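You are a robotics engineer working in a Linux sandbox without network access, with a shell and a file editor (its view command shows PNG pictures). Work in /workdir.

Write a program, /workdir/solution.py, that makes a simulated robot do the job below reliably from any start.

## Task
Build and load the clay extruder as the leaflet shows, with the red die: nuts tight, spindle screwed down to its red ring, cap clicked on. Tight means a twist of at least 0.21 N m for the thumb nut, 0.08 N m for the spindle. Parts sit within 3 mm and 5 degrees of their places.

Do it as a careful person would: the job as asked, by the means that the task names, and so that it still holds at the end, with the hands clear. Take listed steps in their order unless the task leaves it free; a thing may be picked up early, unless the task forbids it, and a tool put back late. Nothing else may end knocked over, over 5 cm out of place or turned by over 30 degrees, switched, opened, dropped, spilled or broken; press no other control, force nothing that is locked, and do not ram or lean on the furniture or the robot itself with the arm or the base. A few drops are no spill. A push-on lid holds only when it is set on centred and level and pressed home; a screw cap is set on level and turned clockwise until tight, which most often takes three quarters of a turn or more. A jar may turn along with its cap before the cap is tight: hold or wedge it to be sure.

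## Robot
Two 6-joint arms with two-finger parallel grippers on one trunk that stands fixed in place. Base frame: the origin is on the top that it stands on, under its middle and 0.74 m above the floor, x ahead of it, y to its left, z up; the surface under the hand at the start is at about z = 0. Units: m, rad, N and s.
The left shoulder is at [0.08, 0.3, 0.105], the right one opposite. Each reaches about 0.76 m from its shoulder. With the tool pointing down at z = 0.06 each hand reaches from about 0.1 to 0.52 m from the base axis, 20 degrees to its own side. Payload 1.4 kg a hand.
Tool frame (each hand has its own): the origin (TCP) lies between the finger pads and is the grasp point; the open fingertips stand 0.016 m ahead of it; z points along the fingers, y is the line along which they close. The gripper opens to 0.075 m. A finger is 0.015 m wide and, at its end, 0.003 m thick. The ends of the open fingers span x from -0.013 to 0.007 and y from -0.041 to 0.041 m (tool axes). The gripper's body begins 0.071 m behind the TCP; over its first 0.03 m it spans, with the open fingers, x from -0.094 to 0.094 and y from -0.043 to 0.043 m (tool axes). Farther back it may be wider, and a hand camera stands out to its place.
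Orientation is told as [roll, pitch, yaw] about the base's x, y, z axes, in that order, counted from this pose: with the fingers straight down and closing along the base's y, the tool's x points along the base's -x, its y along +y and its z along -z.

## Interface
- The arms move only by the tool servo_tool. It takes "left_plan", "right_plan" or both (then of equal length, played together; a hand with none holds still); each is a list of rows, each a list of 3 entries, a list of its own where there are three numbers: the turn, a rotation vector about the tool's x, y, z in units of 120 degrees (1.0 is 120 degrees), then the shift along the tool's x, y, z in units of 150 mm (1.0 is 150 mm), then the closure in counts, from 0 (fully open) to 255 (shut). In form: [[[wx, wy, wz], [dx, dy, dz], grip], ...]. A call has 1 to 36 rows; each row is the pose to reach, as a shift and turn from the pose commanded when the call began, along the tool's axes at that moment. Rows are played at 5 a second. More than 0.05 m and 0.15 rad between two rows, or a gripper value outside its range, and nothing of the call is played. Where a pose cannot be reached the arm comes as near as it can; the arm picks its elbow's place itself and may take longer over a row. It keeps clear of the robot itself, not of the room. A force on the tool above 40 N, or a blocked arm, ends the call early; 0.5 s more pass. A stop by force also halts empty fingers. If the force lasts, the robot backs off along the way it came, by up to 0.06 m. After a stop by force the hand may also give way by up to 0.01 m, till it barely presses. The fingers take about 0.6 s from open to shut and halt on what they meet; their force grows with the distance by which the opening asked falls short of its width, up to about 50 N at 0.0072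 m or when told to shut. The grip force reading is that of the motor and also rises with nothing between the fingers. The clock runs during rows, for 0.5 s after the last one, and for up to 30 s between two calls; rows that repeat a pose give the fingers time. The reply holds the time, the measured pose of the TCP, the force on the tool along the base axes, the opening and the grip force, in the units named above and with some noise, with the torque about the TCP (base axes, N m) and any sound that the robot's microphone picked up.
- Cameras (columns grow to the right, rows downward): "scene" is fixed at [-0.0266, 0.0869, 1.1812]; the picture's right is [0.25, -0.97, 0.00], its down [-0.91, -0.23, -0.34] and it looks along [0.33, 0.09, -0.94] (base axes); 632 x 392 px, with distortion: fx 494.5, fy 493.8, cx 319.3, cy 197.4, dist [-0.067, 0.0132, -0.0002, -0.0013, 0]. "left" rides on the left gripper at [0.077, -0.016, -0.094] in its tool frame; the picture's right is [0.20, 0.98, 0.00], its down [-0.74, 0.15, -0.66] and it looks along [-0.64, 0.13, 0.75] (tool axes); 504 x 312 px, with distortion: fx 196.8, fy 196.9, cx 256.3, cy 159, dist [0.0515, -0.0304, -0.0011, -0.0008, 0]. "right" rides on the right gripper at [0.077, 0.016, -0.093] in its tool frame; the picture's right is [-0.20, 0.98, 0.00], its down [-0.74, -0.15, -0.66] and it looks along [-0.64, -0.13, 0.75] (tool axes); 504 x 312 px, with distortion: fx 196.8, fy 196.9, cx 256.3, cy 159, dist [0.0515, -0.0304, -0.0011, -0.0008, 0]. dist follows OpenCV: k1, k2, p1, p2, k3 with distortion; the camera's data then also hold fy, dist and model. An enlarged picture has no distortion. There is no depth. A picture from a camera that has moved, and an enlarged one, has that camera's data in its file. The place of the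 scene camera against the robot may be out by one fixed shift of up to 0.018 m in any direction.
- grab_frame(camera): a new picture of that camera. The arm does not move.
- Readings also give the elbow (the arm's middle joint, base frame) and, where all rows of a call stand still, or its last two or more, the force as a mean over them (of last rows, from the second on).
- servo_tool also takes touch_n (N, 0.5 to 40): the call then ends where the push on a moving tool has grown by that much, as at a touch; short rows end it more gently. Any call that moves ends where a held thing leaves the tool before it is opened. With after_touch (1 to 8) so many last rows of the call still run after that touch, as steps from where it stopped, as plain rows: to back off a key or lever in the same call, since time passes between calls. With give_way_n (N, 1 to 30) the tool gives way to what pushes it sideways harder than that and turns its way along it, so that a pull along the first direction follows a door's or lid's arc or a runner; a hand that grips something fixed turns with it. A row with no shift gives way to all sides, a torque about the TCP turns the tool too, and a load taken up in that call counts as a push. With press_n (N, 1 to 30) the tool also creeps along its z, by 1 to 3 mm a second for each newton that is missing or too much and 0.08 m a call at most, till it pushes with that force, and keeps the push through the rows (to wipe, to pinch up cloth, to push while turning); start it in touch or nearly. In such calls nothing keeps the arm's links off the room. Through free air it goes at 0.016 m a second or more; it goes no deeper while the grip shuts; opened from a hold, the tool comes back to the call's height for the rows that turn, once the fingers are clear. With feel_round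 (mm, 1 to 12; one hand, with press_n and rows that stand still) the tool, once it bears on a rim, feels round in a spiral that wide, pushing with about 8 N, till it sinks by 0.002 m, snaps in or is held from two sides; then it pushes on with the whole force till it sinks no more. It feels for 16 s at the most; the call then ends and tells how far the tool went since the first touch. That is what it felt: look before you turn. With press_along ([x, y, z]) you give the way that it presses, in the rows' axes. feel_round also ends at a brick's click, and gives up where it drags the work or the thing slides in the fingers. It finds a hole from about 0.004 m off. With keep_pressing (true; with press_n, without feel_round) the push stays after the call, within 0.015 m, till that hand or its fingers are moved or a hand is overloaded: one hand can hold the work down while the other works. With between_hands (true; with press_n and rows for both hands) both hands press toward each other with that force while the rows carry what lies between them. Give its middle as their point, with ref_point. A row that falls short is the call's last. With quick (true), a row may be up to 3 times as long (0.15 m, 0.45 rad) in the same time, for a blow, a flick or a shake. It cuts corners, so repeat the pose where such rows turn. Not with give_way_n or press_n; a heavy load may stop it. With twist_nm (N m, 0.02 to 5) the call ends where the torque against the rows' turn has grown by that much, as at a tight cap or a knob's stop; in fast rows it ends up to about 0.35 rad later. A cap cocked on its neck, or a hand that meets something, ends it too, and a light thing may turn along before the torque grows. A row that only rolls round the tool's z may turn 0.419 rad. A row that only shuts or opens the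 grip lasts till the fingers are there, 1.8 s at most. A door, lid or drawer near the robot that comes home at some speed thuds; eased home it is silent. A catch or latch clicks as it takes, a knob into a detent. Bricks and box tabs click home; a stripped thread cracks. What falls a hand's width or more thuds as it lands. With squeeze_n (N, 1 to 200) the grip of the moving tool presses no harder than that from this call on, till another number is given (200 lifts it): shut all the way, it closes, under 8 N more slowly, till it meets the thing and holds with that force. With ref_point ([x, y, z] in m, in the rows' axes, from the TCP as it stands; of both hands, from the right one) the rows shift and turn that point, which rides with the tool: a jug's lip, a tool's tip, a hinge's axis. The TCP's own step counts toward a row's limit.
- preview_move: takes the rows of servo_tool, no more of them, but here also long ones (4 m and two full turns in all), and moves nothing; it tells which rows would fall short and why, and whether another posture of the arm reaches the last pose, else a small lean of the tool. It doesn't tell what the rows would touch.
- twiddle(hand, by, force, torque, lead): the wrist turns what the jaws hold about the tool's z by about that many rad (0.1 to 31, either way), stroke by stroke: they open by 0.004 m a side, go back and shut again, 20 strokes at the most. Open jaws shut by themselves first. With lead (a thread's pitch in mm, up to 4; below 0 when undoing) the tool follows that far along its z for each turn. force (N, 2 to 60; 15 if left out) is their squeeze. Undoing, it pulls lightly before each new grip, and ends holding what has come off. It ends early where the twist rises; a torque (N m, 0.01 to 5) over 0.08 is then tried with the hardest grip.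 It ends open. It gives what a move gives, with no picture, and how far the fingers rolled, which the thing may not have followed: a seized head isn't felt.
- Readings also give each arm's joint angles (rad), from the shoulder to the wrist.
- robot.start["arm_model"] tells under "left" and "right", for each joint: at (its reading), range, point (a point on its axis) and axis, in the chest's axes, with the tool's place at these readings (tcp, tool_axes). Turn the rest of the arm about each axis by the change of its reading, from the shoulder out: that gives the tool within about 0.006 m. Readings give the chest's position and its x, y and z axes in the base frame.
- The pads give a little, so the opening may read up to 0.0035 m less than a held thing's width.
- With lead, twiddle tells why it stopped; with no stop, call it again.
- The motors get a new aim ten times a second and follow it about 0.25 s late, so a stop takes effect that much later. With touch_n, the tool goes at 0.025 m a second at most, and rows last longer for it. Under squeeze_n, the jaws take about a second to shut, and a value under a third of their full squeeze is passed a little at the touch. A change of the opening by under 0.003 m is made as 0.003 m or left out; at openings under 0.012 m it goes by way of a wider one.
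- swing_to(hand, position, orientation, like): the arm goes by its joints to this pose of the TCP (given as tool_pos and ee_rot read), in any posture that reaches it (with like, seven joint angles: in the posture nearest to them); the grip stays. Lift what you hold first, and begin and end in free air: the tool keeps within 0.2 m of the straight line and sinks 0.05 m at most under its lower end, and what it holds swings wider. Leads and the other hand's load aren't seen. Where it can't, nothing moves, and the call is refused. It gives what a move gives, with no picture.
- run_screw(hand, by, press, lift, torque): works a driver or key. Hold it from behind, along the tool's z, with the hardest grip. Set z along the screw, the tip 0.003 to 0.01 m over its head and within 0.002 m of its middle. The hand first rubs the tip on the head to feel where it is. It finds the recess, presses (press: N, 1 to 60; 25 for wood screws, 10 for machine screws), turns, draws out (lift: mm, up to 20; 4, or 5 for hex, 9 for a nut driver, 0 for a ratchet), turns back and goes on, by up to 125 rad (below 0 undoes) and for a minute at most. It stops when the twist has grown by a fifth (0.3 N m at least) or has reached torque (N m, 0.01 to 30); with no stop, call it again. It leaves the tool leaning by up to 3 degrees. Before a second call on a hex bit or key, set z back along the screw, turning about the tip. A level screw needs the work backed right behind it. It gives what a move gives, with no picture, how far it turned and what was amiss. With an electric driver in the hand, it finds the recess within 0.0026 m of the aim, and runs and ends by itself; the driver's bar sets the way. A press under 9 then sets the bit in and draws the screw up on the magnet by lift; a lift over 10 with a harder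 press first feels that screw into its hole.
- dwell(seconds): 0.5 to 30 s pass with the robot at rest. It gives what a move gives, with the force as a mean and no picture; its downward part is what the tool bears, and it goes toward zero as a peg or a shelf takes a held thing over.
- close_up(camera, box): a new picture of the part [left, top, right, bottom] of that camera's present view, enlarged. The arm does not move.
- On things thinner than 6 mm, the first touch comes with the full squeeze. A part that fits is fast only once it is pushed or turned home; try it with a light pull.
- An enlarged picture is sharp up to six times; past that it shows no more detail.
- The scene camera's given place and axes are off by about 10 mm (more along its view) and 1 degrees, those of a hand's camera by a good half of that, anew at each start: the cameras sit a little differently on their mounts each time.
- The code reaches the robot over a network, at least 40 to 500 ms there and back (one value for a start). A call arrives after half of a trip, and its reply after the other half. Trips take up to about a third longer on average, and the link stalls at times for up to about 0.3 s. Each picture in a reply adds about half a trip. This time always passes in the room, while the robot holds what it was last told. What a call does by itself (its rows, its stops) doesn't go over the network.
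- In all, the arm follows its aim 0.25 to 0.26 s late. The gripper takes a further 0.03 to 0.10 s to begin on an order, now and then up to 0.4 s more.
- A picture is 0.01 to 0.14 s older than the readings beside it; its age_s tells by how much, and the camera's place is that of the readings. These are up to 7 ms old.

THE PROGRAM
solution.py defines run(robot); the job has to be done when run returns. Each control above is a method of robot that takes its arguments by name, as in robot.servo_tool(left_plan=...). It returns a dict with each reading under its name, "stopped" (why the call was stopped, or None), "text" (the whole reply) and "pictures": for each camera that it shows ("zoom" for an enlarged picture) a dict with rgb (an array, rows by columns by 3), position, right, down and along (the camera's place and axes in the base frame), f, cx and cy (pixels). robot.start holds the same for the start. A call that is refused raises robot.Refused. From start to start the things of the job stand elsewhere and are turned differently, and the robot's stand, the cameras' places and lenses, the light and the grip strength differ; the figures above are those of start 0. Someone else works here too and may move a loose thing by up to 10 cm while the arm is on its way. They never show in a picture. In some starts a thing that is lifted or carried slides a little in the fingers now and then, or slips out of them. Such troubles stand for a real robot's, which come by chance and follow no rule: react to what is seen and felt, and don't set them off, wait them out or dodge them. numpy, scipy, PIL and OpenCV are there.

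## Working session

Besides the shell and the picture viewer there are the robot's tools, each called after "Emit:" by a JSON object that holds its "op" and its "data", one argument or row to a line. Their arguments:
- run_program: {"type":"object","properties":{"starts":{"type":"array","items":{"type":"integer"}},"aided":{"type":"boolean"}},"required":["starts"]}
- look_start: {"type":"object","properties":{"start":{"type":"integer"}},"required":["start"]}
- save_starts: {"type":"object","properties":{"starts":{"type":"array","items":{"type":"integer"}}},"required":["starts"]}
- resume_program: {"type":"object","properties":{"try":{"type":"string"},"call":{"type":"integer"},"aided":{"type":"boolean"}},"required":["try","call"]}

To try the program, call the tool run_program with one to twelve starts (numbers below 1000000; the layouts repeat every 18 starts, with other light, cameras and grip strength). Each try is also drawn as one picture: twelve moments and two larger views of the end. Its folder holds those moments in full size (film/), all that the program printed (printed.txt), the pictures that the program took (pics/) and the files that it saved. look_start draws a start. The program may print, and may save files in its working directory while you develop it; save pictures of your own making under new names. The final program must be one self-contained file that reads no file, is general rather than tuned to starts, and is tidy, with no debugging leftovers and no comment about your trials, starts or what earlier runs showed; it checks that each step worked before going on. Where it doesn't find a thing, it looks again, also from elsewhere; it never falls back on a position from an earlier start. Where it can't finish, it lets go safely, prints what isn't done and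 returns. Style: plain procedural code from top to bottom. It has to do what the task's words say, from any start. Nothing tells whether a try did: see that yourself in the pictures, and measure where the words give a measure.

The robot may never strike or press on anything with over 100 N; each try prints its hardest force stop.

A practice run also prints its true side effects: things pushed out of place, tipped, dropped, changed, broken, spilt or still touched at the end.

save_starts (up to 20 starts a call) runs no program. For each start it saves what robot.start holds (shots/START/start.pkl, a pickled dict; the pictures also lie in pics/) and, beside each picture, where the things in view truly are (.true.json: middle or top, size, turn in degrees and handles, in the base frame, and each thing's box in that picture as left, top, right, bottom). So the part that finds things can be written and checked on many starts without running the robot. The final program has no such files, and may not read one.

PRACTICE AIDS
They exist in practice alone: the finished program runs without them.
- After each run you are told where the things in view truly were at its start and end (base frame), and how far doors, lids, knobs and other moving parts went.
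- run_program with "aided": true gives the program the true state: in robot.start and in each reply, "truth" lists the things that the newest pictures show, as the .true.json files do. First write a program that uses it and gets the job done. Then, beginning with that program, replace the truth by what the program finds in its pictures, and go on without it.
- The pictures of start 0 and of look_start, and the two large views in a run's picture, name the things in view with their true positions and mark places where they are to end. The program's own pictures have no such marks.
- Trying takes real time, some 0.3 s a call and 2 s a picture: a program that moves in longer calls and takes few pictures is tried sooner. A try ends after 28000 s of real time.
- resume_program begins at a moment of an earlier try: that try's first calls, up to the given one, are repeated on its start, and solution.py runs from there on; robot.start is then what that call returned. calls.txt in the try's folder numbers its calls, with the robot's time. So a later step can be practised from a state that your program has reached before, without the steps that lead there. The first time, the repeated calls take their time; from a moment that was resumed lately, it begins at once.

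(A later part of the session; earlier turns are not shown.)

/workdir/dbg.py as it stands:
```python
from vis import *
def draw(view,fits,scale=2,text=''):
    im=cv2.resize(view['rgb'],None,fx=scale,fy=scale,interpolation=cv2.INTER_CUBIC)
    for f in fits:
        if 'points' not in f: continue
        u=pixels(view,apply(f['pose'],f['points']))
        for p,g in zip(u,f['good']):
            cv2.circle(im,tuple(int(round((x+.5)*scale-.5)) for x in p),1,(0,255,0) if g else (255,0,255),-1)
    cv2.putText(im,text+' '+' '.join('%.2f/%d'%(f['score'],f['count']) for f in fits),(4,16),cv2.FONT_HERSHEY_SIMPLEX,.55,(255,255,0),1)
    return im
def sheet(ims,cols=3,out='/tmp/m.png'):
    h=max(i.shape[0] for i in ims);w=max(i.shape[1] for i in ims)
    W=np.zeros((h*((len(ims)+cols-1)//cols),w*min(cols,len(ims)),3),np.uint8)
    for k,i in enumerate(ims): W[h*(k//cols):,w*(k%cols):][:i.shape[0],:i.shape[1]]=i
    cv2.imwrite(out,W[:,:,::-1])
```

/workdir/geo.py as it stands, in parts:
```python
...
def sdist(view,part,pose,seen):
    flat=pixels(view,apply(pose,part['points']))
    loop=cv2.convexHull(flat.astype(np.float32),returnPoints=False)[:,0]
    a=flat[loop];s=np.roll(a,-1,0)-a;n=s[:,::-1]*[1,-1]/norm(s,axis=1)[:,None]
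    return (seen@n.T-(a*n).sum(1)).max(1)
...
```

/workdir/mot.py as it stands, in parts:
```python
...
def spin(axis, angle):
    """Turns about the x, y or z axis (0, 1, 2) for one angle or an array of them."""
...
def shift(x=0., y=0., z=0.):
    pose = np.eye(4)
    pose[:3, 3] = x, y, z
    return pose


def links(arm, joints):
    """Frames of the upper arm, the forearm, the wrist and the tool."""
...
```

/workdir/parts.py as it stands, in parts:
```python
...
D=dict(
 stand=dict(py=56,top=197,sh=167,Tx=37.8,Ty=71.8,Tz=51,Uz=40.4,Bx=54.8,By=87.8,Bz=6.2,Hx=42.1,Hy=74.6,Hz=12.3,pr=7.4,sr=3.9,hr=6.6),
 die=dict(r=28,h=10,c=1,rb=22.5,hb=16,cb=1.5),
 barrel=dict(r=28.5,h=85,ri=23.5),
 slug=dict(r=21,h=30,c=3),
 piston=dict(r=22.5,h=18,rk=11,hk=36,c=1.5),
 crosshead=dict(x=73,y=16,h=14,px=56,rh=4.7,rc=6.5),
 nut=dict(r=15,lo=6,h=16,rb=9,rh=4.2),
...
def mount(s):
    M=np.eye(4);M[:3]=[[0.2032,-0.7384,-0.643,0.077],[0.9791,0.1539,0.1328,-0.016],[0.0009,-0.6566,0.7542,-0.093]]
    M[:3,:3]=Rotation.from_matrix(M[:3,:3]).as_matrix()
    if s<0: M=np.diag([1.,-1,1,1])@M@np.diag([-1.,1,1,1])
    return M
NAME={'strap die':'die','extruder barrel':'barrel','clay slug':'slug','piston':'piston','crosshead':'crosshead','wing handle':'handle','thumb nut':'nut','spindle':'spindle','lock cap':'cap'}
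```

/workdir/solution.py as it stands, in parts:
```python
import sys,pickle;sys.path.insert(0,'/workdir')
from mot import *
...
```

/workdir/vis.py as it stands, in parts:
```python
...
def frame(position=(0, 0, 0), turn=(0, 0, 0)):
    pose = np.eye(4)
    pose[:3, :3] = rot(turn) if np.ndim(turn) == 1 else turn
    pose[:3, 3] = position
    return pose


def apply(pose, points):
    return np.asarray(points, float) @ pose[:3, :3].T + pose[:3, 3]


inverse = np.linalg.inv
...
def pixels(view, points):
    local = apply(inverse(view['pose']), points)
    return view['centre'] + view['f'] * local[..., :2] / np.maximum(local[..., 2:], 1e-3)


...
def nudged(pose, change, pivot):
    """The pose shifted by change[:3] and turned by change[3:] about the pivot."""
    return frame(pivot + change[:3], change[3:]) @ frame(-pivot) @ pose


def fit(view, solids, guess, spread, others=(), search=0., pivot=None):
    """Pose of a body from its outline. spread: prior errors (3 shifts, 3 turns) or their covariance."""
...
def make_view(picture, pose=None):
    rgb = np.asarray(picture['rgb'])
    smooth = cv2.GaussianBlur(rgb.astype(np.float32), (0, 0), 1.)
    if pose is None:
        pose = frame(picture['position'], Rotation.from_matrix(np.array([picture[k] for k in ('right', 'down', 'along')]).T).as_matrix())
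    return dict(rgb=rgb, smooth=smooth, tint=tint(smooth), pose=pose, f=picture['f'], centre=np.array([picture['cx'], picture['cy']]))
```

View /tmp/m.png

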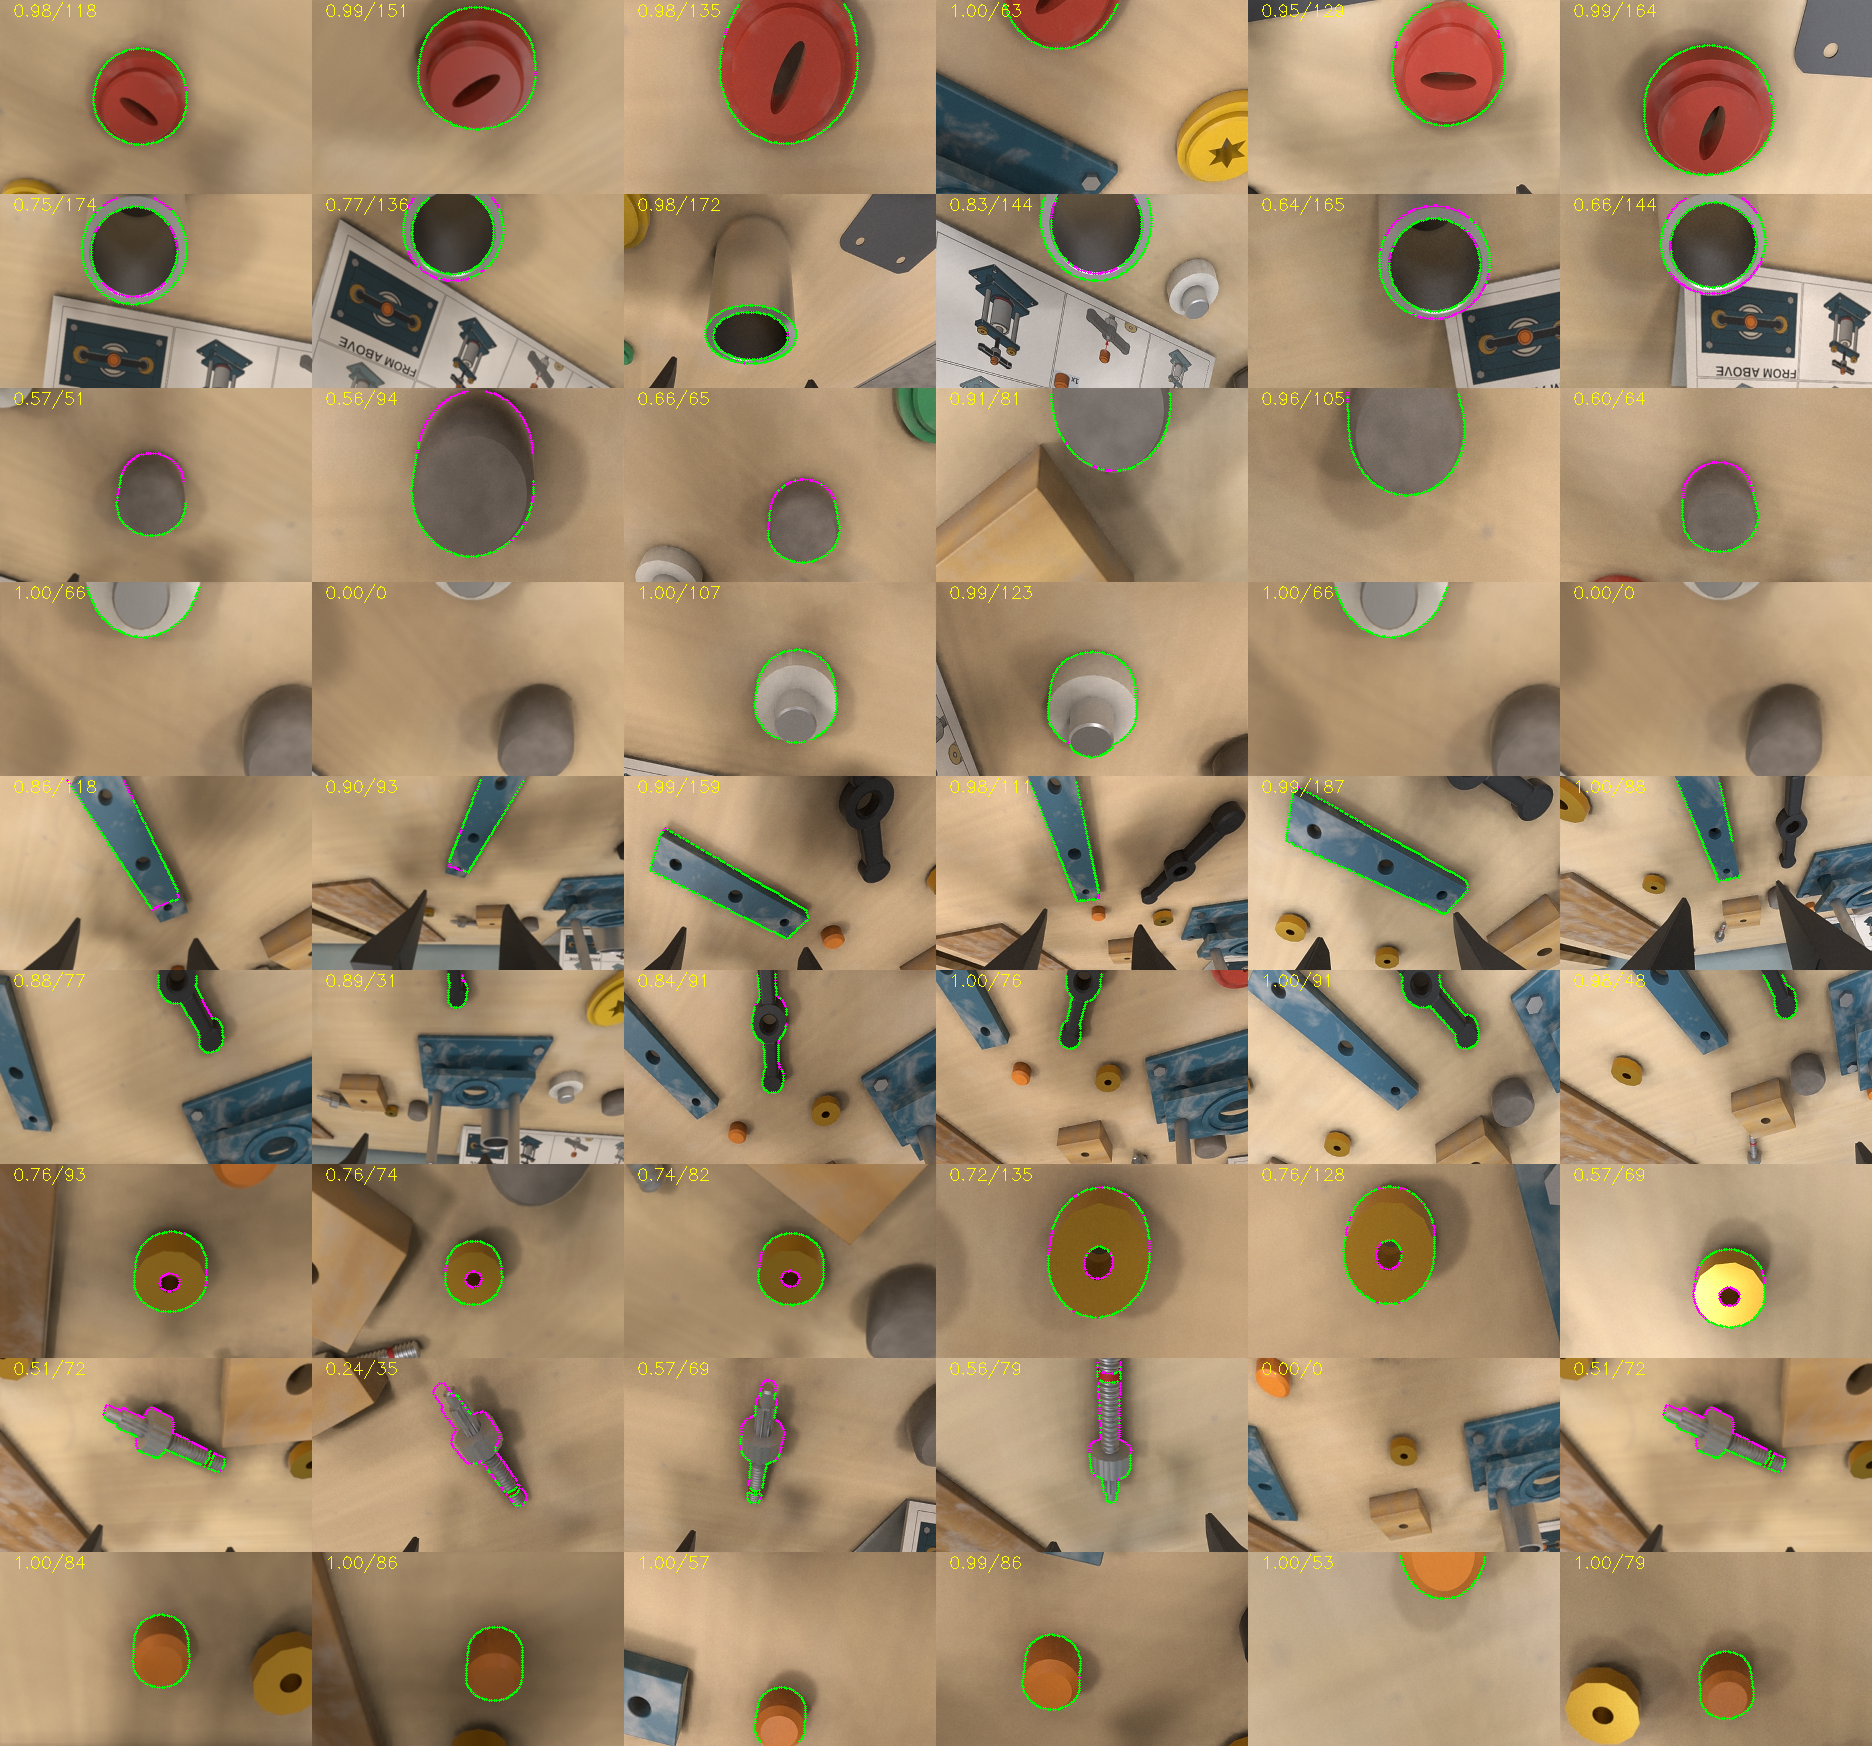

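```bash
cd /workdir; cat > tools/bundle.py <<'E'
"""dev: joint solve of part dimensions and per-start arm errors from runs/014_*."""
import sys;sys.path.insert(0,'/workdir')
from geo import *;from mot import *;from parts import *
import parts,pickle
np.set_printoptions(precision=1,suppress=True,linewidth=190)
def grav(arm,q):
    u,f,w,t=links(arm,q);rad=np.stack([np.cos(q[...,0]),np.sin(q[...,0]),0*q[...,0]],-1)
    com=t[...,:3,3]-.11*t[...,:3,2]-.04*t[...,:3,0]
    r=lambda a,b:((a-b)*rad).sum(-1)
    P=[x[...,:3,3] for x in(u,f,w)]
    side=np.cross(com-(P[2]-.074*w[...,:3,2]),[0,0,-1.]);side=(side*w[...,:3,0]).sum(-1)
    return np.stack([1.2*r(P[1],P[0])+.9*r(P[2],P[0])+.9*r(com,P[0]),.9*r(P[2],P[1])+.9*r(com,P[1]),.9*r(com,P[2]),.7*side],-1)*9.8
GR=dict(off=np.r_[[.04]*5,1e-9],cam=[.012]*3+[.04]*3,S=[.01,.01,.02],grav=[.004,.004,.01,.03],sin=[.01]*12,base=[.005,.02,.02],gsign=[.004]*4,gain=[.01]*6,geo=[.003]*9,tilt=[.01]*7)
def cam(arm,q,p):
    g=lambda k:p.get(k,np.zeros(len(GR[k])))
    t=q+g('off')+g('gain')*q+np.sin(q)*g('sin')[:6]+np.cos(q)*g('sin')[6:]
    t[:,1:5]+=grav(arm,q)*g('grav')+np.tanh(grav(arm,q)/.05)*g('gsign');t=t.T;e=g('geo');b=g('base');a=g('tilt')
    T=shift(*arm['foot'])@frame([0,0,b[0]],[b[1],b[2],0])@spin(2,t[0])@frame([.02+e[0],e[1],0],[a[0],0,0])@spin(1,t[1])@frame([0,0,UPPER_ARM+e[2]],[a[1],0,a[2]])@spin(1,t[2]-np.pi/2)@frame([.245+e[3],0,.06],[a[3],0,a[4]])@spin(1,t[3]-np.pi/2)@frame([0,0,-WRIST+e[4]],[0,0,a[5]])@spin(0,t[4])@frame([e[5],e[6],0],[0,a[6],0])@spin(2,t[5])@shift(*HAND)@DOWNWARD
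    return T@mount(np.sign(arm['foot'][1]))@frame(g('cam')[:3],g('cam')[3:])
def tpose(t):
    k=NAME[t['name']];c=t['centre'];yaw=np.radians(t['yaw'])
    if k=='spindle': return shift(*c)@spin(2,yaw)@spin(0,-np.radians(t['tilt']))@shift(z=-.0505)
    return shift(c[0],c[1],0)@spin(2,yaw)
def normal_eq(v,k,f,free):
    G=D[k];fac=getattr(parts,k);S=fac(G);T=f['pose'];m=f['good'];seen=f['seen'][m];P=f['points'][m]
    own=np.array([abs((P@s['planes'][:,:3].T+s['planes'][:,3]).max(1))*1e4+abs(sdist(v,s,T,pixels(v,apply(T,P)))) for s in S]).argmin(0)
    def r(S,T):
        o=np.zeros(len(seen))
        for j in set(own): o[own==j]=sdist(v,S[j],T,seen[own==j])
        return o
    r0=r(S,T);J=np.array([(r(S,nudged(T,d,T[:3,3]))-r0)/1e-4 for d in np.eye(6)*1e-4]+[(r(fac({**G,n:G[n]+.05}),T)-r0)/.05 for n in free]).T
    w=1/(1+(r0/.7)**2)/1.5**2
    return J.T@(w[:,None]*J),J.T@(w*r0)
def load(starts,P):
    O=[]
    for s in starts:
        L=pickle.load(open(f'/workdir/runs/014_start{s}/log.pkl','rb'));arm=dict(foot=np.array([.06,.3*np.sign(L['S'][1]),.105]))
        for t,q,r,z in L['log']:
            k='stand' if t=='stand' else NAME.get(t['name']) if isinstance(t,dict) else None
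            if k not in FREE: continue
            v=make_view(z,cam(arm,q[None].copy(),P[s])[0]);T=shift(*L['S']) if k=='stand' else tpose(t);S=getattr(parts,k)(D[k])
            f=fit(v,S,T,[.006,.006,.006,.02,.02,.03],search=.02 if k!='stand' else .03)
            f=fit(v,S,f['pose'],[.01,.01,.01,.03,.03,.06],search=.003)
            if f['score']<.62 or f['count']<50: continue
            O.append(dict(s=s,arm=arm,q=q,k=k,T=T,C=v['pose'],f=f['pose'],eq=normal_eq(v,k,f,FREE[k])))
    return O
def solve(O,P,groups,geometry=True,verbose=True):
    starts=sorted(P);sd=np.concatenate([GR[k] for k in groups]);cut=np.cumsum([len(GR[k]) for k in groups])[:-1];n=len(sd)
    names=[(k,x) for k in FREE for x in FREE[k]];N=n*len(starts)+len(names)
    prior=np.r_[np.tile(1/sd**2,len(starts)),np.ones(len(names))/(2. if geometry else 1e-6)**2]
    x=np.r_[np.concatenate([P[s].get(k,np.zeros(len(GR[k]))) for s in starts for k in groups]),np.zeros(len(names))]
    unpack=lambda v:dict(zip(groups,np.split(v,cut)))
    for it in range(4):
        A=np.diag(prior);b=prior*x;chi={};RES={}
        for i,s in enumerate(starts):
            os=[o for o in O if o['s']==s];Q=np.array([o['q'] for o in os])
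            def dp(v):
                p=unpack(v);C=cam(os[0]['arm'],Q.copy(),p)
                T=np.array([o['C']@inverse(c)@(o['T']@frame([*p['S'][:2],0],[0,0,p['S'][2]]) if o['k']=='stand' else o['T']) for o,c in zip(os,C)]);F=np.array([o['f'] for o in os])
                return np.c_[T[:,:3,3]-F[:,:3,3],Rotation.from_matrix(T[:,:3,:3]@F[:,:3,:3].transpose(0,2,1)).as_rotvec()]
            v=x[i*n:(i+1)*n];r=dp(v);J=np.stack([(dp(v+d)-r)/1e-6 for d in np.eye(n)*1e-6],-1)
            for o,ri,Ji in zip(os,r,J):
                H,g=o['eq'];gi=[n*len(starts)+names.index((o['k'],m)) for m in FREE[o['k']]]
                u=np.r_[ri,x[gi]];Qi=np.diag(1/np.square([.0004]*3+[.0015]*2+[.0015 if o['k']=='stand' else .01 if o['k'] in('crosshead','handle') else 1]))
                K=H[:,:6]@inverse(H[:6,:6]+Qi);Hm=H-K@H[:6];gm=g-K@g[:6]
                e=-inverse(H[:6,:6]+Qi)@(H[:6]@u+g[:6]);c=e@(Qi+Qi@np.linalg.pinv(H[:6,:6]+Qi*1e-3)@Qi)@e
                w=1/(1+c/20);chi.setdefault(o['k'],[]).append(c);RES.setdefault(o['k'],[]).append(ri)
                B=np.zeros((len(u),N));B[:6,i*n:(i+1)*n]=Ji;B[6+np.arange(len(gi)),gi]=1
                A+=w*B.T@Hm@B;b+=w*B.T@(Hm@u+gm)
        x=x-np.linalg.solve(A,b)
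    print(groups[3:],'median chi2',{k:round(float(np.median(c)),1) for k,c in chi.items()},'stand',np.median(abs(np.array(RES['stand'])),0)*1.48e3,'parts',np.median(abs(np.vstack([RES[k] for k in RES if k!='stand']))[:,:3],0)*1.48e3)
    P={s:unpack(x[i*n:(i+1)*n]) for i,s in enumerate(starts)}
    if verbose:
        for s in P: print('  ',s,{k:(v*1e3).round(1).tolist() for k,v in P[s].items()})
    return P,dict(zip(names,x[n*len(starts):]))
FREE=dict(stand=list(D['stand']),die=['r','h','rb','hb'],cap=['r','h','c'],nut=['r','lo','h'],piston=['r','h','hk'],crosshead=['x','y','h'],handle=['r','h','kx','kr','kh','ay','al','ah'],barrel=['r','h','ri'])
E
cat > /tmp/b1.py <<'E'
import sys;sys.path.insert(0,'/workdir/tools')
from bundle import *
X=pickle.load(open('/tmp/X.pkl','rb'))
P={s:dict(off=x[:6]-[x[18],0,0,0,0,0],grav=x[6:10],cam=x[10:16]) for s,x in X.items()}
for it in range(2):
    O=load(sorted(P),P);P,dg=solve(O,P,['off','cam','S','grav'],verbose=it==1)
    for (k,m),d in dg.items(): D[k][m]=round(D[k][m]+float(d),2)
for k in FREE: print(k,D[k])
O=load(sorted(P),P);pickle.dump((O,P,D),open('/tmp/B.pkl','wb'))
for ex in(['base'],['sin'],['gsign'],['geo'],['tilt'],['gain']): solve(O,P,['off','cam','S','grav']+ex,verbose=ex in(['base'],['sin']))
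E
time python3 /tmp/b1.py
```

```text
['grav'] median chi2 {'stand': 14.6, 'die': 449.5, 'barrel': 159.1, 'piston': 1695.6, 'crosshead': 98.7, 'handle': 295.3, 'nut': 117.5, 'cap': 58.8} stand [0.7 1.2 1.1 4.4 7.4 4.1] parts [7.  3.2 2.8]
['grav'] median chi2 {'stand': 15.4, 'die': 449.7, 'barrel': 196.5, 'piston': 3096.7, 'crosshead': 124.4, 'handle': 180.5, 'nut': 82.9, 'cap': 49.7} stand [0.7 1.2 0.9 3.5 4.9 3.8] parts [7.  3.3 1.6]
   2 {'off': [-11.2, -9.6, -8.4, -18.5, 11.5, 0.0], 'cam': [-4.1, 7.0, -17.4, 9.0, -0.3, 6.0], 'S': [12.6, -1.2, -3.9], 'grav': [2.1, 2.3, -1.2, 10.2]}
   7 {'off': [31.3, 1.5, -1.6, 64.2, 10.9, 0.0], 'cam': [-9.3, -2.1, -6.1, 13.1, 29.4, -19.0], 'S': [1.2, 9.8, 38.8], 'grav': [0.8, -1.8, 7.8, 2.2]}
   9 {'off': [28.7, 8.4, -30.8, 64.7, -24.5, -0.0], 'cam': [4.4, 2.0, 11.0, 3.5, -8.3, 12.1], 'S': [-2.6, 7.1, 27.6], 'grav': [0.1, 4.1, 6.9, -3.0]}
   12 {'off': [-14.7, -7.6, -10.8, 7.5, 36.2, 0.0], 'cam': [-3.1, -4.3, -5.3, -6.5, -1.1, -2.3], 'S': [7.5, 1.7, 2.8], 'grav': [0.7, 3.4, 5.2, 0.7]}
stand {'py': 55.95, 'top': 197.72, 'sh': 167.64, 'Tx': 37.9, 'Ty': 72.02, 'Tz': 50.38, 'Uz': 39.62, 'Bx': 55.19, 'By': 88.23, 'Bz': 4.98, 'Hx': 42.18, 'Hy': 74.74, 'Hz': 11.73, 'pr': 7.46, 'sr': 3.98, 'hr': 6.59}
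die {'r': 28.38, 'h': 10.53, 'c': 1, 'rb': 22.5, 'hb': 16.0, 'cb': 1.5}
cap {'r': 10.97, 'h': 16.97, 'c': 2.48}
nut {'r': 14.84, 'lo': 3.03, 'h': 13.92, 'rb': 9, 'rh': 4.2}
piston {'r': 22.71, 'h': 18.54, 'rk': 11, 'hk': 35.48, 'c': 1.5}
crosshead {'x': 72.36, 'y': 15.33, 'h': 15.13, 'px': 56, 'rh': 4.7, 'rc': 6.5}
handle {'r': 14.02, 'h': 18.53, 'kx': 52.52, 'kr': 10.01, 'kl': 0, 'kh': 17.75, 'c': 2, 'ay': 5.87, 'al': 2.59, 'ah': 16.03}
barrel {'r': 28.96, 'h': 81.74, 'ri': 23.71}
['grav', 'base'] median chi2 {'stand': 10.7, 'die': 572.9, 'barrel': 240.8, 'piston': 3484.0, 'crosshead': 107.9, 'handle': 91.9, 'nut': 127.3, 'cap': 16.3} stand [0.9 1.  1.3 3.  5.1 2.5] parts [6.5 3.3 3. ]
   2 {'off': [-13.0, -0.6, -19.0, -10.4, 11.8, -0.0], 'cam': [-3.7, 5.1, -15.5, 8.0, -1.0, 7.5], 'S': [13.5, -1.5, -6.0], 'grav': [2.2, 2.5, -1.0, 30.8], 'base': [-2.3, -1.9, -12.5]}
   7 {'off': [31.0, 10.7, -19.0, 77.5, 12.0, 0.0], 'cam': [-8.7, -3.2, -6.2, 10.7, 27.6, -16.2], 'S': [0.4, 10.3, 37.5], 'grav': [1.0, -1.2, 5.3, 18.0], 'base': [-4.7, -4.5, -10.7]}
   9 {'off': [26.1, 9.6, -18.4, 58.2, -24.3, -0.0], 'cam': [4.7, 1.1, 11.4, 3.1, -9.7, 14.2], 'S': [-2.7, 6.5, 23.6], 'grav': [0.9, 3.3, 11.9, 18.4], 'base': [0.2, -0.4, -13.0]}
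   12 {'off': [-16.2, -2.2, -12.4, 9.4, 35.6, 0.0], 'cam': [-2.8, -5.6, -3.9, -6.7, -2.4, -0.5], 'S': [7.9, 1.4, -0.4], 'grav': [1.2, 3.4, 8.9, 27.7], 'base': [-1.6, 0.2, -15.0]}
['grav', 'sin'] median chi2 {'stand': 12.9, 'die': 416.9, 'barrel': 19.1, 'piston': 2343.9, 'crosshead': 101.1, 'handle': 130.1, 'nut': 24.1, 'cap': 14.6} stand [0.7 1.  1.2 3.1 3.6 4.1] parts [4.4 2.5 1.5]
   2 {'off': [-5.0, -19.1, -16.5, -31.3, 7.7, 0.0], 'cam': [-3.8, 6.8, -19.7, 6.8, 0.2, 6.2], 'S': [12.4, 1.2, 5.4], 'grav': [1.3, 7.8, 2.7, 38.7], 'sin': [13.9, 4.0, -9.7, 10.0, 20.2, -2.0, 3.3, 10.7, -1.2, -12.6, 3.6, 2.6]}
   7 {'off': [37.1, -13.9, 6.2, 55.9, 9.0, 0.0], 'cam': [-9.2, -2.3, -6.4, 12.5, 29.2, -19.0], 'S': [2.0, 9.1, 35.5], 'grav': [2.8, -3.9, 12.8, -14.8], 'sin': [-3.7, -12.4, -7.0, 10.0, -6.6, 1.6, -12.5, 14.2, -10.1, -7.2, 3.6, -1.9]}
   9 {'off': [31.6, -7.2, -28.4, 66.9, -28.5, -0.0], 'cam': [4.3, 1.7, 10.8, 2.7, -8.0, 11.8], 'S': [-2.0, 7.3, 27.4], 'grav': [0.7, 4.6, 10.0, -24.2], 'sin': [-0.6, -9.3, -10.4, -0.3, -6.2, 1.3, -4.2, 15.8, -1.4, -6.2, 5.2, 1.0]}
   12 {'off': [-12.8, -19.5, -21.5, 12.0, 30.8, 0.0], 'cam': [-3.2, -4.1, -6.8, -7.1, -1.2, -2.6], 'S': [7.9, 1.7, 1.4], 'grav': [1.5, 5.2, 8.5, -0.6], 'sin': [-2.8, -7.9, 2.2, -5.7, 1.3, 0.0, -4.5, 13.4, -2.2, -13.1, 7.6, -4.8]}
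['grav', 'gsign'] median chi2 {'stand': 14.4, 'die': 502.0, 'barrel': 198.7, 'piston': 3155.6, 'crosshead': 117.7, 'handle': 166.1, 'nut': 76.9, 'cap': 49.1} stand [0.8 1.1 1.1 3.6 3.9 3.6] parts [6.5 3.6 1.8]
['grav', 'geo'] median chi2 {'stand': 13.4, 'die': 476.1, 'barrel': 177.3, 'piston': 3123.8, 'crosshead': 135.3, 'handle': 140.4, 'nut': 45.9, 'cap': 11.5} stand [1.4 1.6 3.2 3.  4.1 4. ] parts [6.2 2.9 1.6]
['grav', 'tilt'] median chi2 {'stand': 12.5, 'die': 490.3, 'barrel': 183.5, 'piston': 3000.7, 'crosshead': 126.8, 'handle': 130.5, 'nut': 81.2, 'cap': 21.5} stand [0.9 1.1 1.1 3.3 3.7 2.9] parts [6.5 3.  1.8]
['grav', 'gain'] median chi2 {'stand': 14.3, 'die': 471.6, 'barrel': 23.7, 'piston': 2787.2, 'crosshead': 102.6, 'handle': 134.4, 'nut': 25.5, 'cap': 20.5} stand [0.8 1.1 1.4 3.5 3.8 4.3] parts [4.6 2.2 1.6]
real	1m51.178s
user	1m37.869s
sys	0m1.481s
```

```bash
cd /workdir; sed -i 's/base=\[.005,.02,.02\]/base=[.01,.02,.02],xy=[.02,.02]/; s/T=shift(\*arm\[.foot.\])@frame(\[0,0,b\[0\]\]/T=shift(*arm["foot"])@frame([*g("xy"),b[0]]/' tools/bundle.py; cat > /tmp/b2.py <<'E'
import sys;sys.path.insert(0,'/workdir/tools')
from bundle import *
O,P,D2=pickle.load(open('/tmp/B.pkl','rb'));D.update(D2)
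for ex in(['xy'],['xy','base'],['xy','base','sin'],['xy','base','geo'],['xy','base','gsign'],['xy','base','tilt']): solve(O,P,['off','cam','S','grav']+ex,verbose=ex in(['xy','base'],))
E
time python3 /tmp/b2.py
```

```text
['grav', 'xy'] median chi2 {'stand': 12.3, 'die': 38.5, 'barrel': 14.2, 'piston': 6.5, 'crosshead': 8.4, 'handle': 6.8, 'nut': 10.5, 'cap': 5.5} stand [0.9 0.8 1.2 3.4 4.9 3.4] parts [1.3 2.  1.9]
['grav', 'xy', 'base'] median chi2 {'stand': 8.3, 'die': 12.1, 'barrel': 17.0, 'piston': 14.1, 'crosshead': 13.9, 'handle': 4.3, 'nut': 5.6, 'cap': 1.7} stand [1.  0.8 1.6 3.3 4.8 2.4] parts [1.7 1.9 2.7]
   2 {'off': [-2.3, 6.7, -14.6, -16.8, 10.9, -0.0], 'cam': [-3.6, 3.0, -12.4, 7.3, -1.4, 8.7], 'S': [10.1, 0.5, 3.3], 'grav': [1.5, 1.5, 4.7, 36.0], 'xy': [-6.7, -1.3], 'base': [-0.5, -2.6, -18.2]}
   7 {'off': [-4.0, 0.8, -6.1, 73.5, 10.9, 0.0], 'cam': [-9.0, -1.4, -9.2, 10.9, 28.8, -17.7], 'S': [10.5, 0.6, 3.1], 'grav': [1.4, -0.3, 3.5, 25.3], 'xy': [14.1, 1.2], 'base': [-5.7, -2.1, -12.8]}
   9 {'off': [6.6, 4.4, -6.0, 56.0, -24.6, -0.0], 'cam': [4.6, 2.7, 7.9, 2.3, -9.4, 13.8], 'S': [10.0, 0.8, 4.0], 'grav': [1.2, 3.2, 9.5, 26.9], 'xy': [14.5, 0.7], 'base': [-1.8, 1.8, -16.7]}
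   12 {'off': [-13.9, -5.2, -9.8, 10.0, 35.2, 0.0], 'cam': [-3.0, -4.6, -5.4, -7.0, -2.2, -0.3], 'S': [9.0, 0.7, 1.5], 'grav': [1.1, 3.6, 5.7, 23.9], 'xy': [3.0, -0.9], 'base': [-2.7, 0.5, -13.5]}
['grav', 'xy', 'base', 'sin'] median chi2 {'stand': 7.0, 'die': 2.5, 'barrel': 10.6, 'piston': 3.4, 'crosshead': 20.6, 'handle': 4.1, 'nut': 4.8, 'cap': 3.1} stand [0.8 0.8 1.  4.4 5.4 2.3] parts [1.8 1.8 2.6]
['grav', 'xy', 'base', 'geo'] median chi2 {'stand': 7.7, 'die': 11.1, 'barrel': 13.1, 'piston': 9.9, 'crosshead': 18.7, 'handle': 3.1, 'nut': 5.9, 'cap': 2.3} stand [0.8 0.8 0.9 3.6 4.6 2.5] parts [1.6 1.9 2.7]
['grav', 'xy', 'base', 'gsign'] median chi2 {'stand': 7.2, 'die': 4.1, 'barrel': 16.4, 'piston': 7.9, 'crosshead': 15.9, 'handle': 5.4, 'nut': 5.0, 'cap': 2.3} stand [1.2 0.8 1.9 3.7 4.3 2.5] parts [1.9 1.6 3. ]
['grav', 'xy', 'base', 'tilt'] median chi2 {'stand': 8.1, 'die': 7.3, 'barrel': 14.2, 'piston': 19.2, 'crosshead': 18.2, 'handle': 3.2, 'nut': 5.6, 'cap': 2.2} stand [1.  0.9 1.4 3.7 4.8 2.1] parts [1.7 1.9 2.7]
real	0m4.330s
user	0m4.448s
sys	0m0.043s
```

```bash
cd /workdir; python3 - <<'E'
s=open('tools/bundle.py').read()
s=s.replace("xy=[.02,.02]","xy=[.02,.02,.01],back=[.004]*6,gw=[.05]*6,roll=[.05]")
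s=s.replace("base=[.01,.02,.02]","base=[.02,.02]").replace('frame([*g("xy"),b[0]],[b[1],b[2],0])','frame(g("xy"),[*b,0])')
s=s.replace("def cam(arm,q,p):","def cam(arm,q,p,dq=0):").replace("t=q+g('off')+","t=q+g('back')*dq+g('gw')*q+g('off')+")
s=s.replace("C=cam(os[0]['arm'],Q.copy(),p)","C=cam(os[0]['arm'],Q.copy(),p,np.array([o.get('dq',np.zeros(6)) for o in os]))")
open('tools/bundle.py','w').write(s)
E
cat > /tmp/b2.py <<'E'
import sys;sys.path.insert(0,'/workdir/tools')
from bundle import *
import bundle
O,P,D2=pickle.load(open('/tmp/B.pkl','rb'));D.update(D2)
P,dg=solve(O,P,['off','cam','S','grav','xy','base'],verbose=False)
for (k,m),d in dg.items(): D[k][m]=round(D[k][m]+float(d),2)
O=load(sorted(P),P)
for s in P:
    Q=np.array([l[1] for l in pickle.load(open(f'/workdir/runs/014_start{s}/log.pkl','rb'))['log']])
    for o in O:
        if o['s']==s:
            i=np.argmin(abs(Q-o['q']).sum(1));o['dq']=np.sign(Q[i]-Q[max(i-1,0)])*[1,0,0,1,1,1]
pickle.dump((O,P,D),open('/tmp/B2.pkl','wb'))
for k in FREE: print(k,D[k])
E
cat > /tmp/b3.py <<'E'
import sys;sys.path.insert(0,'/workdir/tools')
from bundle import *
O,P,D2=pickle.load(open('/tmp/B2.pkl','rb'));D.update(D2)
for ex in eval(sys.argv[1]): solve(O,P,['off','cam','S','grav','xy']+ex,verbose=len(sys.argv)>2)
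E
python3 /tmp/b2.py; python3 /tmp/b3.py "[[],['base'],['back'],['gsign'],['gw'],['geo'],['sin'],['tilt'],['back','gsign'],['back','gsign','base'],['back','gsign','gw'],['back','gsign','geo'],['back','gsign','sin'],['back','gsign','sin','base']]"
```

```text
['grav', 'xy', 'base'] median chi2 {'stand': 8.3, 'die': 12.1, 'barrel': 17.0, 'piston': 14.1, 'crosshead': 13.9, 'handle': 4.3, 'nut': 5.6, 'cap': 1.7} stand [1.  0.8 1.6 3.3 4.8 2.4] parts [1.7 1.9 2.7]
stand {'py': 55.98, 'top': 196.26, 'sh': 166.26, 'Tx': 37.78, 'Ty': 71.82, 'Tz': 50.3, 'Uz': 39.43, 'Bx': 54.99, 'By': 88.01, 'Bz': 5.29, 'Hx': 42.06, 'Hy': 74.58, 'Hz': 11.7, 'pr': 7.47, 'sr': 3.98, 'hr': 6.56}
die {'r': 27.99, 'h': 10.21, 'c': 1, 'rb': 22.5, 'hb': 16.0, 'cb': 1.5}
cap {'r': 10.86, 'h': 16.8, 'c': 2.55}
nut {'r': 14.64, 'lo': 4.6, 'h': 15.58, 'rb': 9, 'rh': 4.2}
piston {'r': 22.69, 'h': 16.28, 'rk': 11, 'hk': 34.57, 'c': 1.5}
crosshead {'x': 71.79, 'y': 15.14, 'h': 15.35, 'px': 56, 'rh': 4.7, 'rc': 6.5}
handle {'r': 13.83, 'h': 18.25, 'kx': 51.86, 'kr': 9.78, 'kl': 0, 'kh': 17.91, 'c': 2, 'ay': 5.77, 'al': 2.29, 'ah': 15.93}
barrel {'r': 28.73, 'h': 83.01, 'ri': 23.47}
['grav', 'xy'] median chi2 {'stand': 13.7, 'die': 14.2, 'barrel': 19.2, 'piston': 8.4, 'crosshead': 11.1, 'handle': 8.5, 'nut': 13.2, 'cap': 3.3} stand [0.8 0.8 1.8 4.5 7.  3.8] parts [0.7 1.2 1.6]
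['grav', 'xy', 'base'] median chi2 {'stand': 8.5, 'die': 4.9, 'barrel': 15.6, 'piston': 12.9, 'crosshead': 13.4, 'handle': 3.7, 'nut': 6.3, 'cap': 2.5} stand [0.7 0.8 0.8 2.5 3.3 2.4] parts [0.7 1.2 0.9]
['grav', 'xy', 'back'] median chi2 {'stand': 12.2, 'die': 14.8, 'barrel': 16.8, 'piston': 5.0, 'crosshead': 16.7, 'handle': 5.8, 'nut': 8.8, 'cap': 3.6} stand [0.8 0.7 1.9 3.3 6.5 3.2] parts [0.9 1.  1.7]
['grav', 'xy', 'gsign'] median chi2 {'stand': 10.4, 'die': 11.0, 'barrel': 17.0, 'piston': 6.3, 'crosshead': 12.7, 'handle': 8.8, 'nut': 11.5, 'cap': 3.2} stand [0.8 0.8 2.4 4.  7.1 3.6] parts [0.7 1.2 1.5]
['grav', 'xy', 'gw'] median chi2 {'stand': 12.3, 'die': 10.2, 'barrel': 15.5, 'piston': 5.9, 'crosshead': 10.3, 'handle': 6.6, 'nut': 9.0, 'cap': 5.4} stand [0.8 0.9 1.3 3.3 4.9 3.7] parts [0.7 1.2 1.8]
['grav', 'xy', 'geo'] median chi2 {'stand': 12.2, 'die': 7.0, 'barrel': 18.7, 'piston': 10.3, 'crosshead': 16.0, 'handle': 4.5, 'nut': 11.5, 'cap': 4.5} stand [0.7 0.9 1.1 3.7 6.  4.1] parts [0.6 1.4 1.4]
['grav', 'xy', 'sin'] median chi2 {'stand': 10.9, 'die': 7.4, 'barrel': 14.4, 'piston': 4.2, 'crosshead': 12.5, 'handle': 5.6, 'nut': 9.7, 'cap': 4.1} stand [0.7 0.9 1.4 3.8 4.8 3.4] parts [0.8 1.1 1.6]
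['grav', 'xy', 'tilt'] median chi2 {'stand': 11.7, 'die': 14.2, 'barrel': 16.5, 'piston': 7.7, 'crosshead': 12.5, 'handle': 8.6, 'nut': 12.9, 'cap': 3.6} stand [1.  0.7 1.5 3.  4.7 2.7] parts [0.6 1.2 1.9]
['grav', 'xy', 'back', 'gsign'] median chi2 {'stand': 10.9, 'die': 6.1, 'barrel': 19.6, 'piston': 2.3, 'crosshead': 17.8, 'handle': 5.3, 'nut': 4.4, 'cap': 4.2} stand [0.8 0.8 2.3 4.3 6.8 3.1] parts [0.8 1.  1.5]
['grav', 'xy', 'back', 'gsign', 'base'] median chi2 {'stand': 5.8, 'die': 3.6, 'barrel': 14.1, 'piston': 2.0, 'crosshead': 21.2, 'handle': 2.6, 'nut': 3.3, 'cap': 3.9} stand [0.7 0.6 0.7 2.1 2.2 1.9] parts [0.8 1.  0.7]
['grav', 'xy', 'back', 'gsign', 'gw'] median chi2 {'stand': 10.4, 'die': 4.8, 'barrel': 17.5, 'piston': 2.3, 'crosshead': 17.0, 'handle': 5.6, 'nut': 3.9, 'cap': 3.7} stand [0.9 0.7 1.8 3.7 5.2 3.4] parts [0.6 1.1 1.5]
['grav', 'xy', 'back', 'gsign', 'geo'] median chi2 {'stand': 10.0, 'die': 5.7, 'barrel': 19.3, 'piston': 3.1, 'crosshead': 17.4, 'handle': 3.1, 'nut': 6.2, 'cap': 5.1} stand [0.8 0.7 1.9 3.9 6.6 3.1] parts [0.7 0.9 1.3]
['grav', 'xy', 'back', 'gsign', 'sin'] median chi2 {'stand': 9.5, 'die': 2.6, 'barrel': 17.5, 'piston': 3.1, 'crosshead': 17.6, 'handle': 4.8, 'nut': 2.8, 'cap': 3.5} stand [0.9 0.8 1.9 3.8 5.1 3.3] parts [0.7 1.  1.5]
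['grav', 'xy', 'back', 'gsign', 'sin', 'base'] median chi2 {'stand': 5.1, 'die': 2.6, 'barrel': 11.4, 'piston': 1.3, 'crosshead': 22.3, 'handle': 3.0, 'nut': 2.2, 'cap': 3.9} stand [0.5 0.7 0.8 2.  2.2 2.1] parts [0.6 0.8 0.8]
```

```bash
cd /workdir; python3 /tmp/b3.py "[['back','gsign','base'],['back','gsign','base','geo'],['back','gsign','base','gw']]" v
```

```text
['grav', 'xy', 'back', 'gsign', 'base'] median chi2 {'stand': 5.8, 'die': 3.6, 'barrel': 14.1, 'piston': 2.0, 'crosshead': 21.2, 'handle': 2.6, 'nut': 3.3, 'cap': 3.9} stand [0.7 0.6 0.7 2.1 2.2 1.9] parts [0.8 1.  0.7]
   2 {'off': [-3.9, 6.9, -16.8, -20.8, 10.8, -0.0], 'cam': [-3.6, 3.0, -12.5, 8.0, -1.0, 8.8], 'S': [10.1, -0.2, -0.1], 'grav': [0.7, 2.3, 8.3, 18.6], 'xy': [-6.8, -1.0, -0.4], 'back': [-1.7, 0.0, 0.0, 0.4, -1.4, -1.4], 'gsign': [5.2, -0.2, 0.7, 2.8], 'base': [-1.7, -18.7]}
   7 {'off': [-6.2, 1.7, -6.8, 76.1, 10.9, 0.0], 'cam': [-8.8, -1.4, -9.2, 11.3, 28.3, -17.2], 'S': [10.4, -0.9, -2.6], 'grav': [0.8, -0.2, 5.5, 10.2], 'xy': [13.7, 1.1, -5.6], 'back': [-3.0, 0.0, 0.0, 0.1, -1.0, -1.3], 'gsign': [3.2, -0.1, -4.5, 2.4], 'base': [-2.4, -12.6]}
   9 {'off': [6.9, 4.5, -5.4, 54.0, -25.0, -0.0], 'cam': [4.6, 2.8, 7.8, 2.6, -9.5, 14.3], 'S': [10.3, 0.6, 3.1], 'grav': [1.0, 3.4, 9.8, 11.3], 'xy': [14.8, 0.6, -1.8], 'back': [-0.8, 0.0, 0.0, 0.7, -0.6, -1.0], 'gsign': [0.9, -0.1, 0.9, 2.8], 'base': [1.3, -17.4]}
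   12 {'off': [-13.1, -3.9, -3.2, 6.2, 35.3, 0.0], 'cam': [-3.0, -4.6, -5.5, -7.5, -2.0, -0.5], 'S': [9.1, 1.1, 3.6], 'grav': [0.5, 2.6, 5.3, 17.5], 'xy': [3.1, -1.0, -2.7], 'back': [1.2, 0.0, 0.0, 0.4, -0.3, -0.5], 'gsign': [3.2, -0.0, 2.1, 0.2], 'base': [0.4, -14.1]}
['grav', 'xy', 'back', 'gsign', 'base', 'geo'] median chi2 {'stand': 5.4, 'die': 2.4, 'barrel': 14.4, 'piston': 2.6, 'crosshead': 22.8, 'handle': 2.7, 'nut': 3.0, 'cap': 3.1} stand [0.6 0.6 0.8 2.2 2.3 1.9] parts [0.7 1.  0.7]
   2 {'off': [-3.2, 8.8, -20.1, -24.0, 11.5, -0.0], 'cam': [-3.6, 2.5, -12.3, 8.0, -1.3, 9.0], 'S': [10.4, -0.1, 1.0], 'grav': [0.7, 3.2, 12.2, 22.9], 'xy': [-7.0, -1.1, 1.0], 'back': [-1.7, 0.0, 0.0, 0.5, -1.5, -1.4], 'gsign': [6.0, -0.2, -0.1, 2.8], 'base': [-2.2, -20.4], 'geo': [1.2, 0.2, -0.3, -1.3, 0.2, -0.4, -0.5, 0.0, 0.0]}
   7 {'off': [-5.7, 1.3, 2.1, 70.1, 11.5, 0.0], 'cam': [-8.9, -1.4, -9.3, 11.2, 28.7, -17.5], 'S': [10.5, -0.9, -1.3], 'grav': [1.0, -1.0, 5.9, 9.7], 'xy': [13.7, 0.8, -5.1], 'back': [-3.0, 0.0, 0.0, 0.3, -0.9, -1.3], 'gsign': [2.9, 0.0, -3.7, 2.5], 'base': [-2.5, -12.9], 'geo': [-1.0, -0.7, 0.9, -0.4, -0.6, 1.1, 0.7, 0.0, 0.0]}
   9 {'off': [7.0, 4.7, -1.5, 53.1, -25.7, -0.0], 'cam': [4.5, 3.1, 7.4, 2.7, -9.4, 14.1], 'S': [10.2, 0.5, 2.9], 'grav': [1.0, 3.0, 6.8, 8.7], 'xy': [14.9, 0.5, -2.7], 'back': [-0.7, 0.0, 0.0, 0.8, -0.5, -1.1], 'gsign': [0.6, -0.0, 0.9, 3.0], 'base': [1.6, -16.9], 'geo': [-0.9, 0.7, -0.1, 0.0, 1.0, 1.3, -0.2, 0.0, 0.0]}
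   12 {'off': [-13.1, -6.7, -3.1, 9.5, 35.7, 0.0], 'cam': [-3.0, -4.6, -5.7, -7.6, -2.1, -0.5], 'S': [9.1, 1.1, 3.4], 'grav': [0.7, 2.7, 4.0, 17.1], 'xy': [3.0, -1.0, -3.2], 'back': [0.9, 0.0, 0.0, 0.2, -0.3, -0.5], 'gsign': [2.9, -0.0, 2.0, 0.2], 'base': [0.2, -14.4], 'geo': [0.1, -0.2, 0.1, 0.7, -0.0, 0.4, -0.0, 0.0, 0.0]}
['grav', 'xy', 'back', 'gsign', 'base', 'gw'] median chi2 {'stand': 6.0, 'die': 3.2, 'barrel': 12.4, 'piston': 1.7, 'crosshead': 21.8, 'handle': 2.9, 'nut': 3.1, 'cap': 4.3} stand [0.6 0.7 0.8 2.1 2.  2.2] parts [0.7 0.9 0.8]
   2 {'off': [-2.7, 15.4, -28.0, -20.4, 10.6, -0.0], 'cam': [-3.7, 3.6, -13.9, 7.4, -0.8, 8.8], 'S': [10.7, -0.4, 1.0], 'grav': [-1.8, 5.9, 6.3, 35.9], 'xy': [-5.3, -1.3, -1.4], 'back': [-2.1, 0.0, 0.0, 0.2, -1.5, -2.0], 'gsign': [4.8, -0.3, 0.4, 2.9], 'base': [-1.5, -16.9], 'gw': [3.7, 17.1, -2.4, 1.1, 9.3, 0.4]}
   7 {'off': [-5.8, -1.0, -3.2, 67.9, 11.0, 0.0], 'cam': [-8.8, -1.3, -9.5, 11.6, 28.4, -17.0], 'S': [10.5, -1.0, -2.3], 'grav': [1.6, -1.7, 7.0, 26.8], 'xy': [13.6, 0.9, -4.6], 'back': [-3.1, 0.0, 0.0, 0.2, -0.8, -1.3], 'gsign': [3.0, -0.0, -4.2, 3.0], 'base': [-2.6, -12.1], 'gw': [0.1, -1.6, 3.7, 3.4, 6.2, 0.0]}
   9 {'off': [6.8, 7.0, -7.9, 56.7, -24.9, -0.0], 'cam': [4.6, 2.7, 7.9, 2.9, -9.5, 14.4], 'S': [10.3, 0.6, 3.1], 'grav': [0.9, 2.6, 10.3, 3.7], 'xy': [14.7, 0.7, -1.6], 'back': [-0.7, 0.0, 0.0, 0.9, -0.6, -1.2], 'gsign': [0.9, -0.1, 1.4, 2.6], 'base': [1.3, -17.9], 'gw': [-0.1, 4.1, 2.3, -1.4, -3.7, 0.1]}
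   12 {'off': [-13.4, -10.7, 1.5, -1.6, 35.2, 0.0], 'cam': [-3.0, -4.5, -6.0, -7.6, -2.3, -0.2], 'S': [9.2, 1.0, 2.8], 'grav': [1.9, 2.2, 6.4, 23.0], 'xy': [3.1, -0.9, -2.0], 'back': [0.9, 0.0, 0.0, 0.2, -0.2, -0.3], 'gsign': [3.1, 0.0, 2.0, 0.4], 'base': [0.2, -13.7], 'gw': [0.3, -9.8, 0.4, 3.5, 2.7, -0.2]}
```

```bash
cd /workdir; cat > /tmp/f1.py <<'E'
import sys;sys.path.insert(0,'/workdir/tools')
from bundle import *
import bundle
O,P,D2=pickle.load(open('/tmp/B2.pkl','rb'));D.update(D2)
bundle.GR['off']=np.r_[[.04]*6];bundle.GR['cam']=[.008,.008,.012]+[.008]*3
P,_=solve(O,P,['off','cam','S','grav','xy','back','gsign','base'],verbose=False)
V=[]
for s in P:
    print(s,P[s]['off']*1e3,P[s]['cam']*1e3)
    L=pickle.load(open(f'/workdir/runs/014_start{s}/log.pkl','rb'));sd=np.sign(L['S'][1])
    M=mount(sd)@frame(P[s]['cam'][:3],P[s]['cam'][3:])
    for t,q,r,z in L['log']:
        if t=='fingers': V.append((s,r[L['hand']+'_finger_gap'],make_view(z,M)))
pickle.dump((V,P),open('/tmp/V.pkl','wb'))
ims=[]
for i in (1,5,17,21):
    s,g,v=V[i];im=cv2.resize(np.clip((v['rgb']/255.)**.55*255,0,255).astype(np.uint8),None,fx=1.8,fy=1.8,interpolation=cv2.INTER_CUBIC)
    for sg in(-1,1):
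        for x,z in[(.007,.016),(-.013,.016),(0,0),(.007,-.02),(.007,-.05)]:
            u=pixels(v,np.array([x,sg*g/2,z]))*1.8;cv2.circle(im,(int(u[0]),int(u[1])),3,(255,0,0),-1)
    ims.append(im)
sheet(ims,2)
E
python3 /tmp/f1.py
```

```text
['grav', 'xy', 'back', 'gsign', 'base'] median chi2 {'stand': 5.8, 'die': 3.6, 'barrel': 14.1, 'piston': 2.0, 'crosshead': 21.3, 'handle': 2.6, 'nut': 3.3, 'cap': 3.9} stand [0.7 0.6 0.7 2.1 2.2 1.9] parts [0.8 1.  0.7]
2 [ -3.9   6.9 -16.7 -20.9  10.8  -6.5] [ -4.5   3.  -12.6   7.9   3.2   3.9]
7 [-6.2  1.7 -6.8 76.1 10.9 31. ] [-4.8 -1.3 -9.2 11.1  8.1  6.2]
9 [  6.9   4.5  -5.4  54.  -25.  -16.7] [2.7 2.9 7.9 2.6 1.4 1.7]
12 [-13.1  -3.9  -3.3   6.3  35.3  -0.6] [-3.1 -4.6 -5.5 -7.5 -1.6 -1. ]
```

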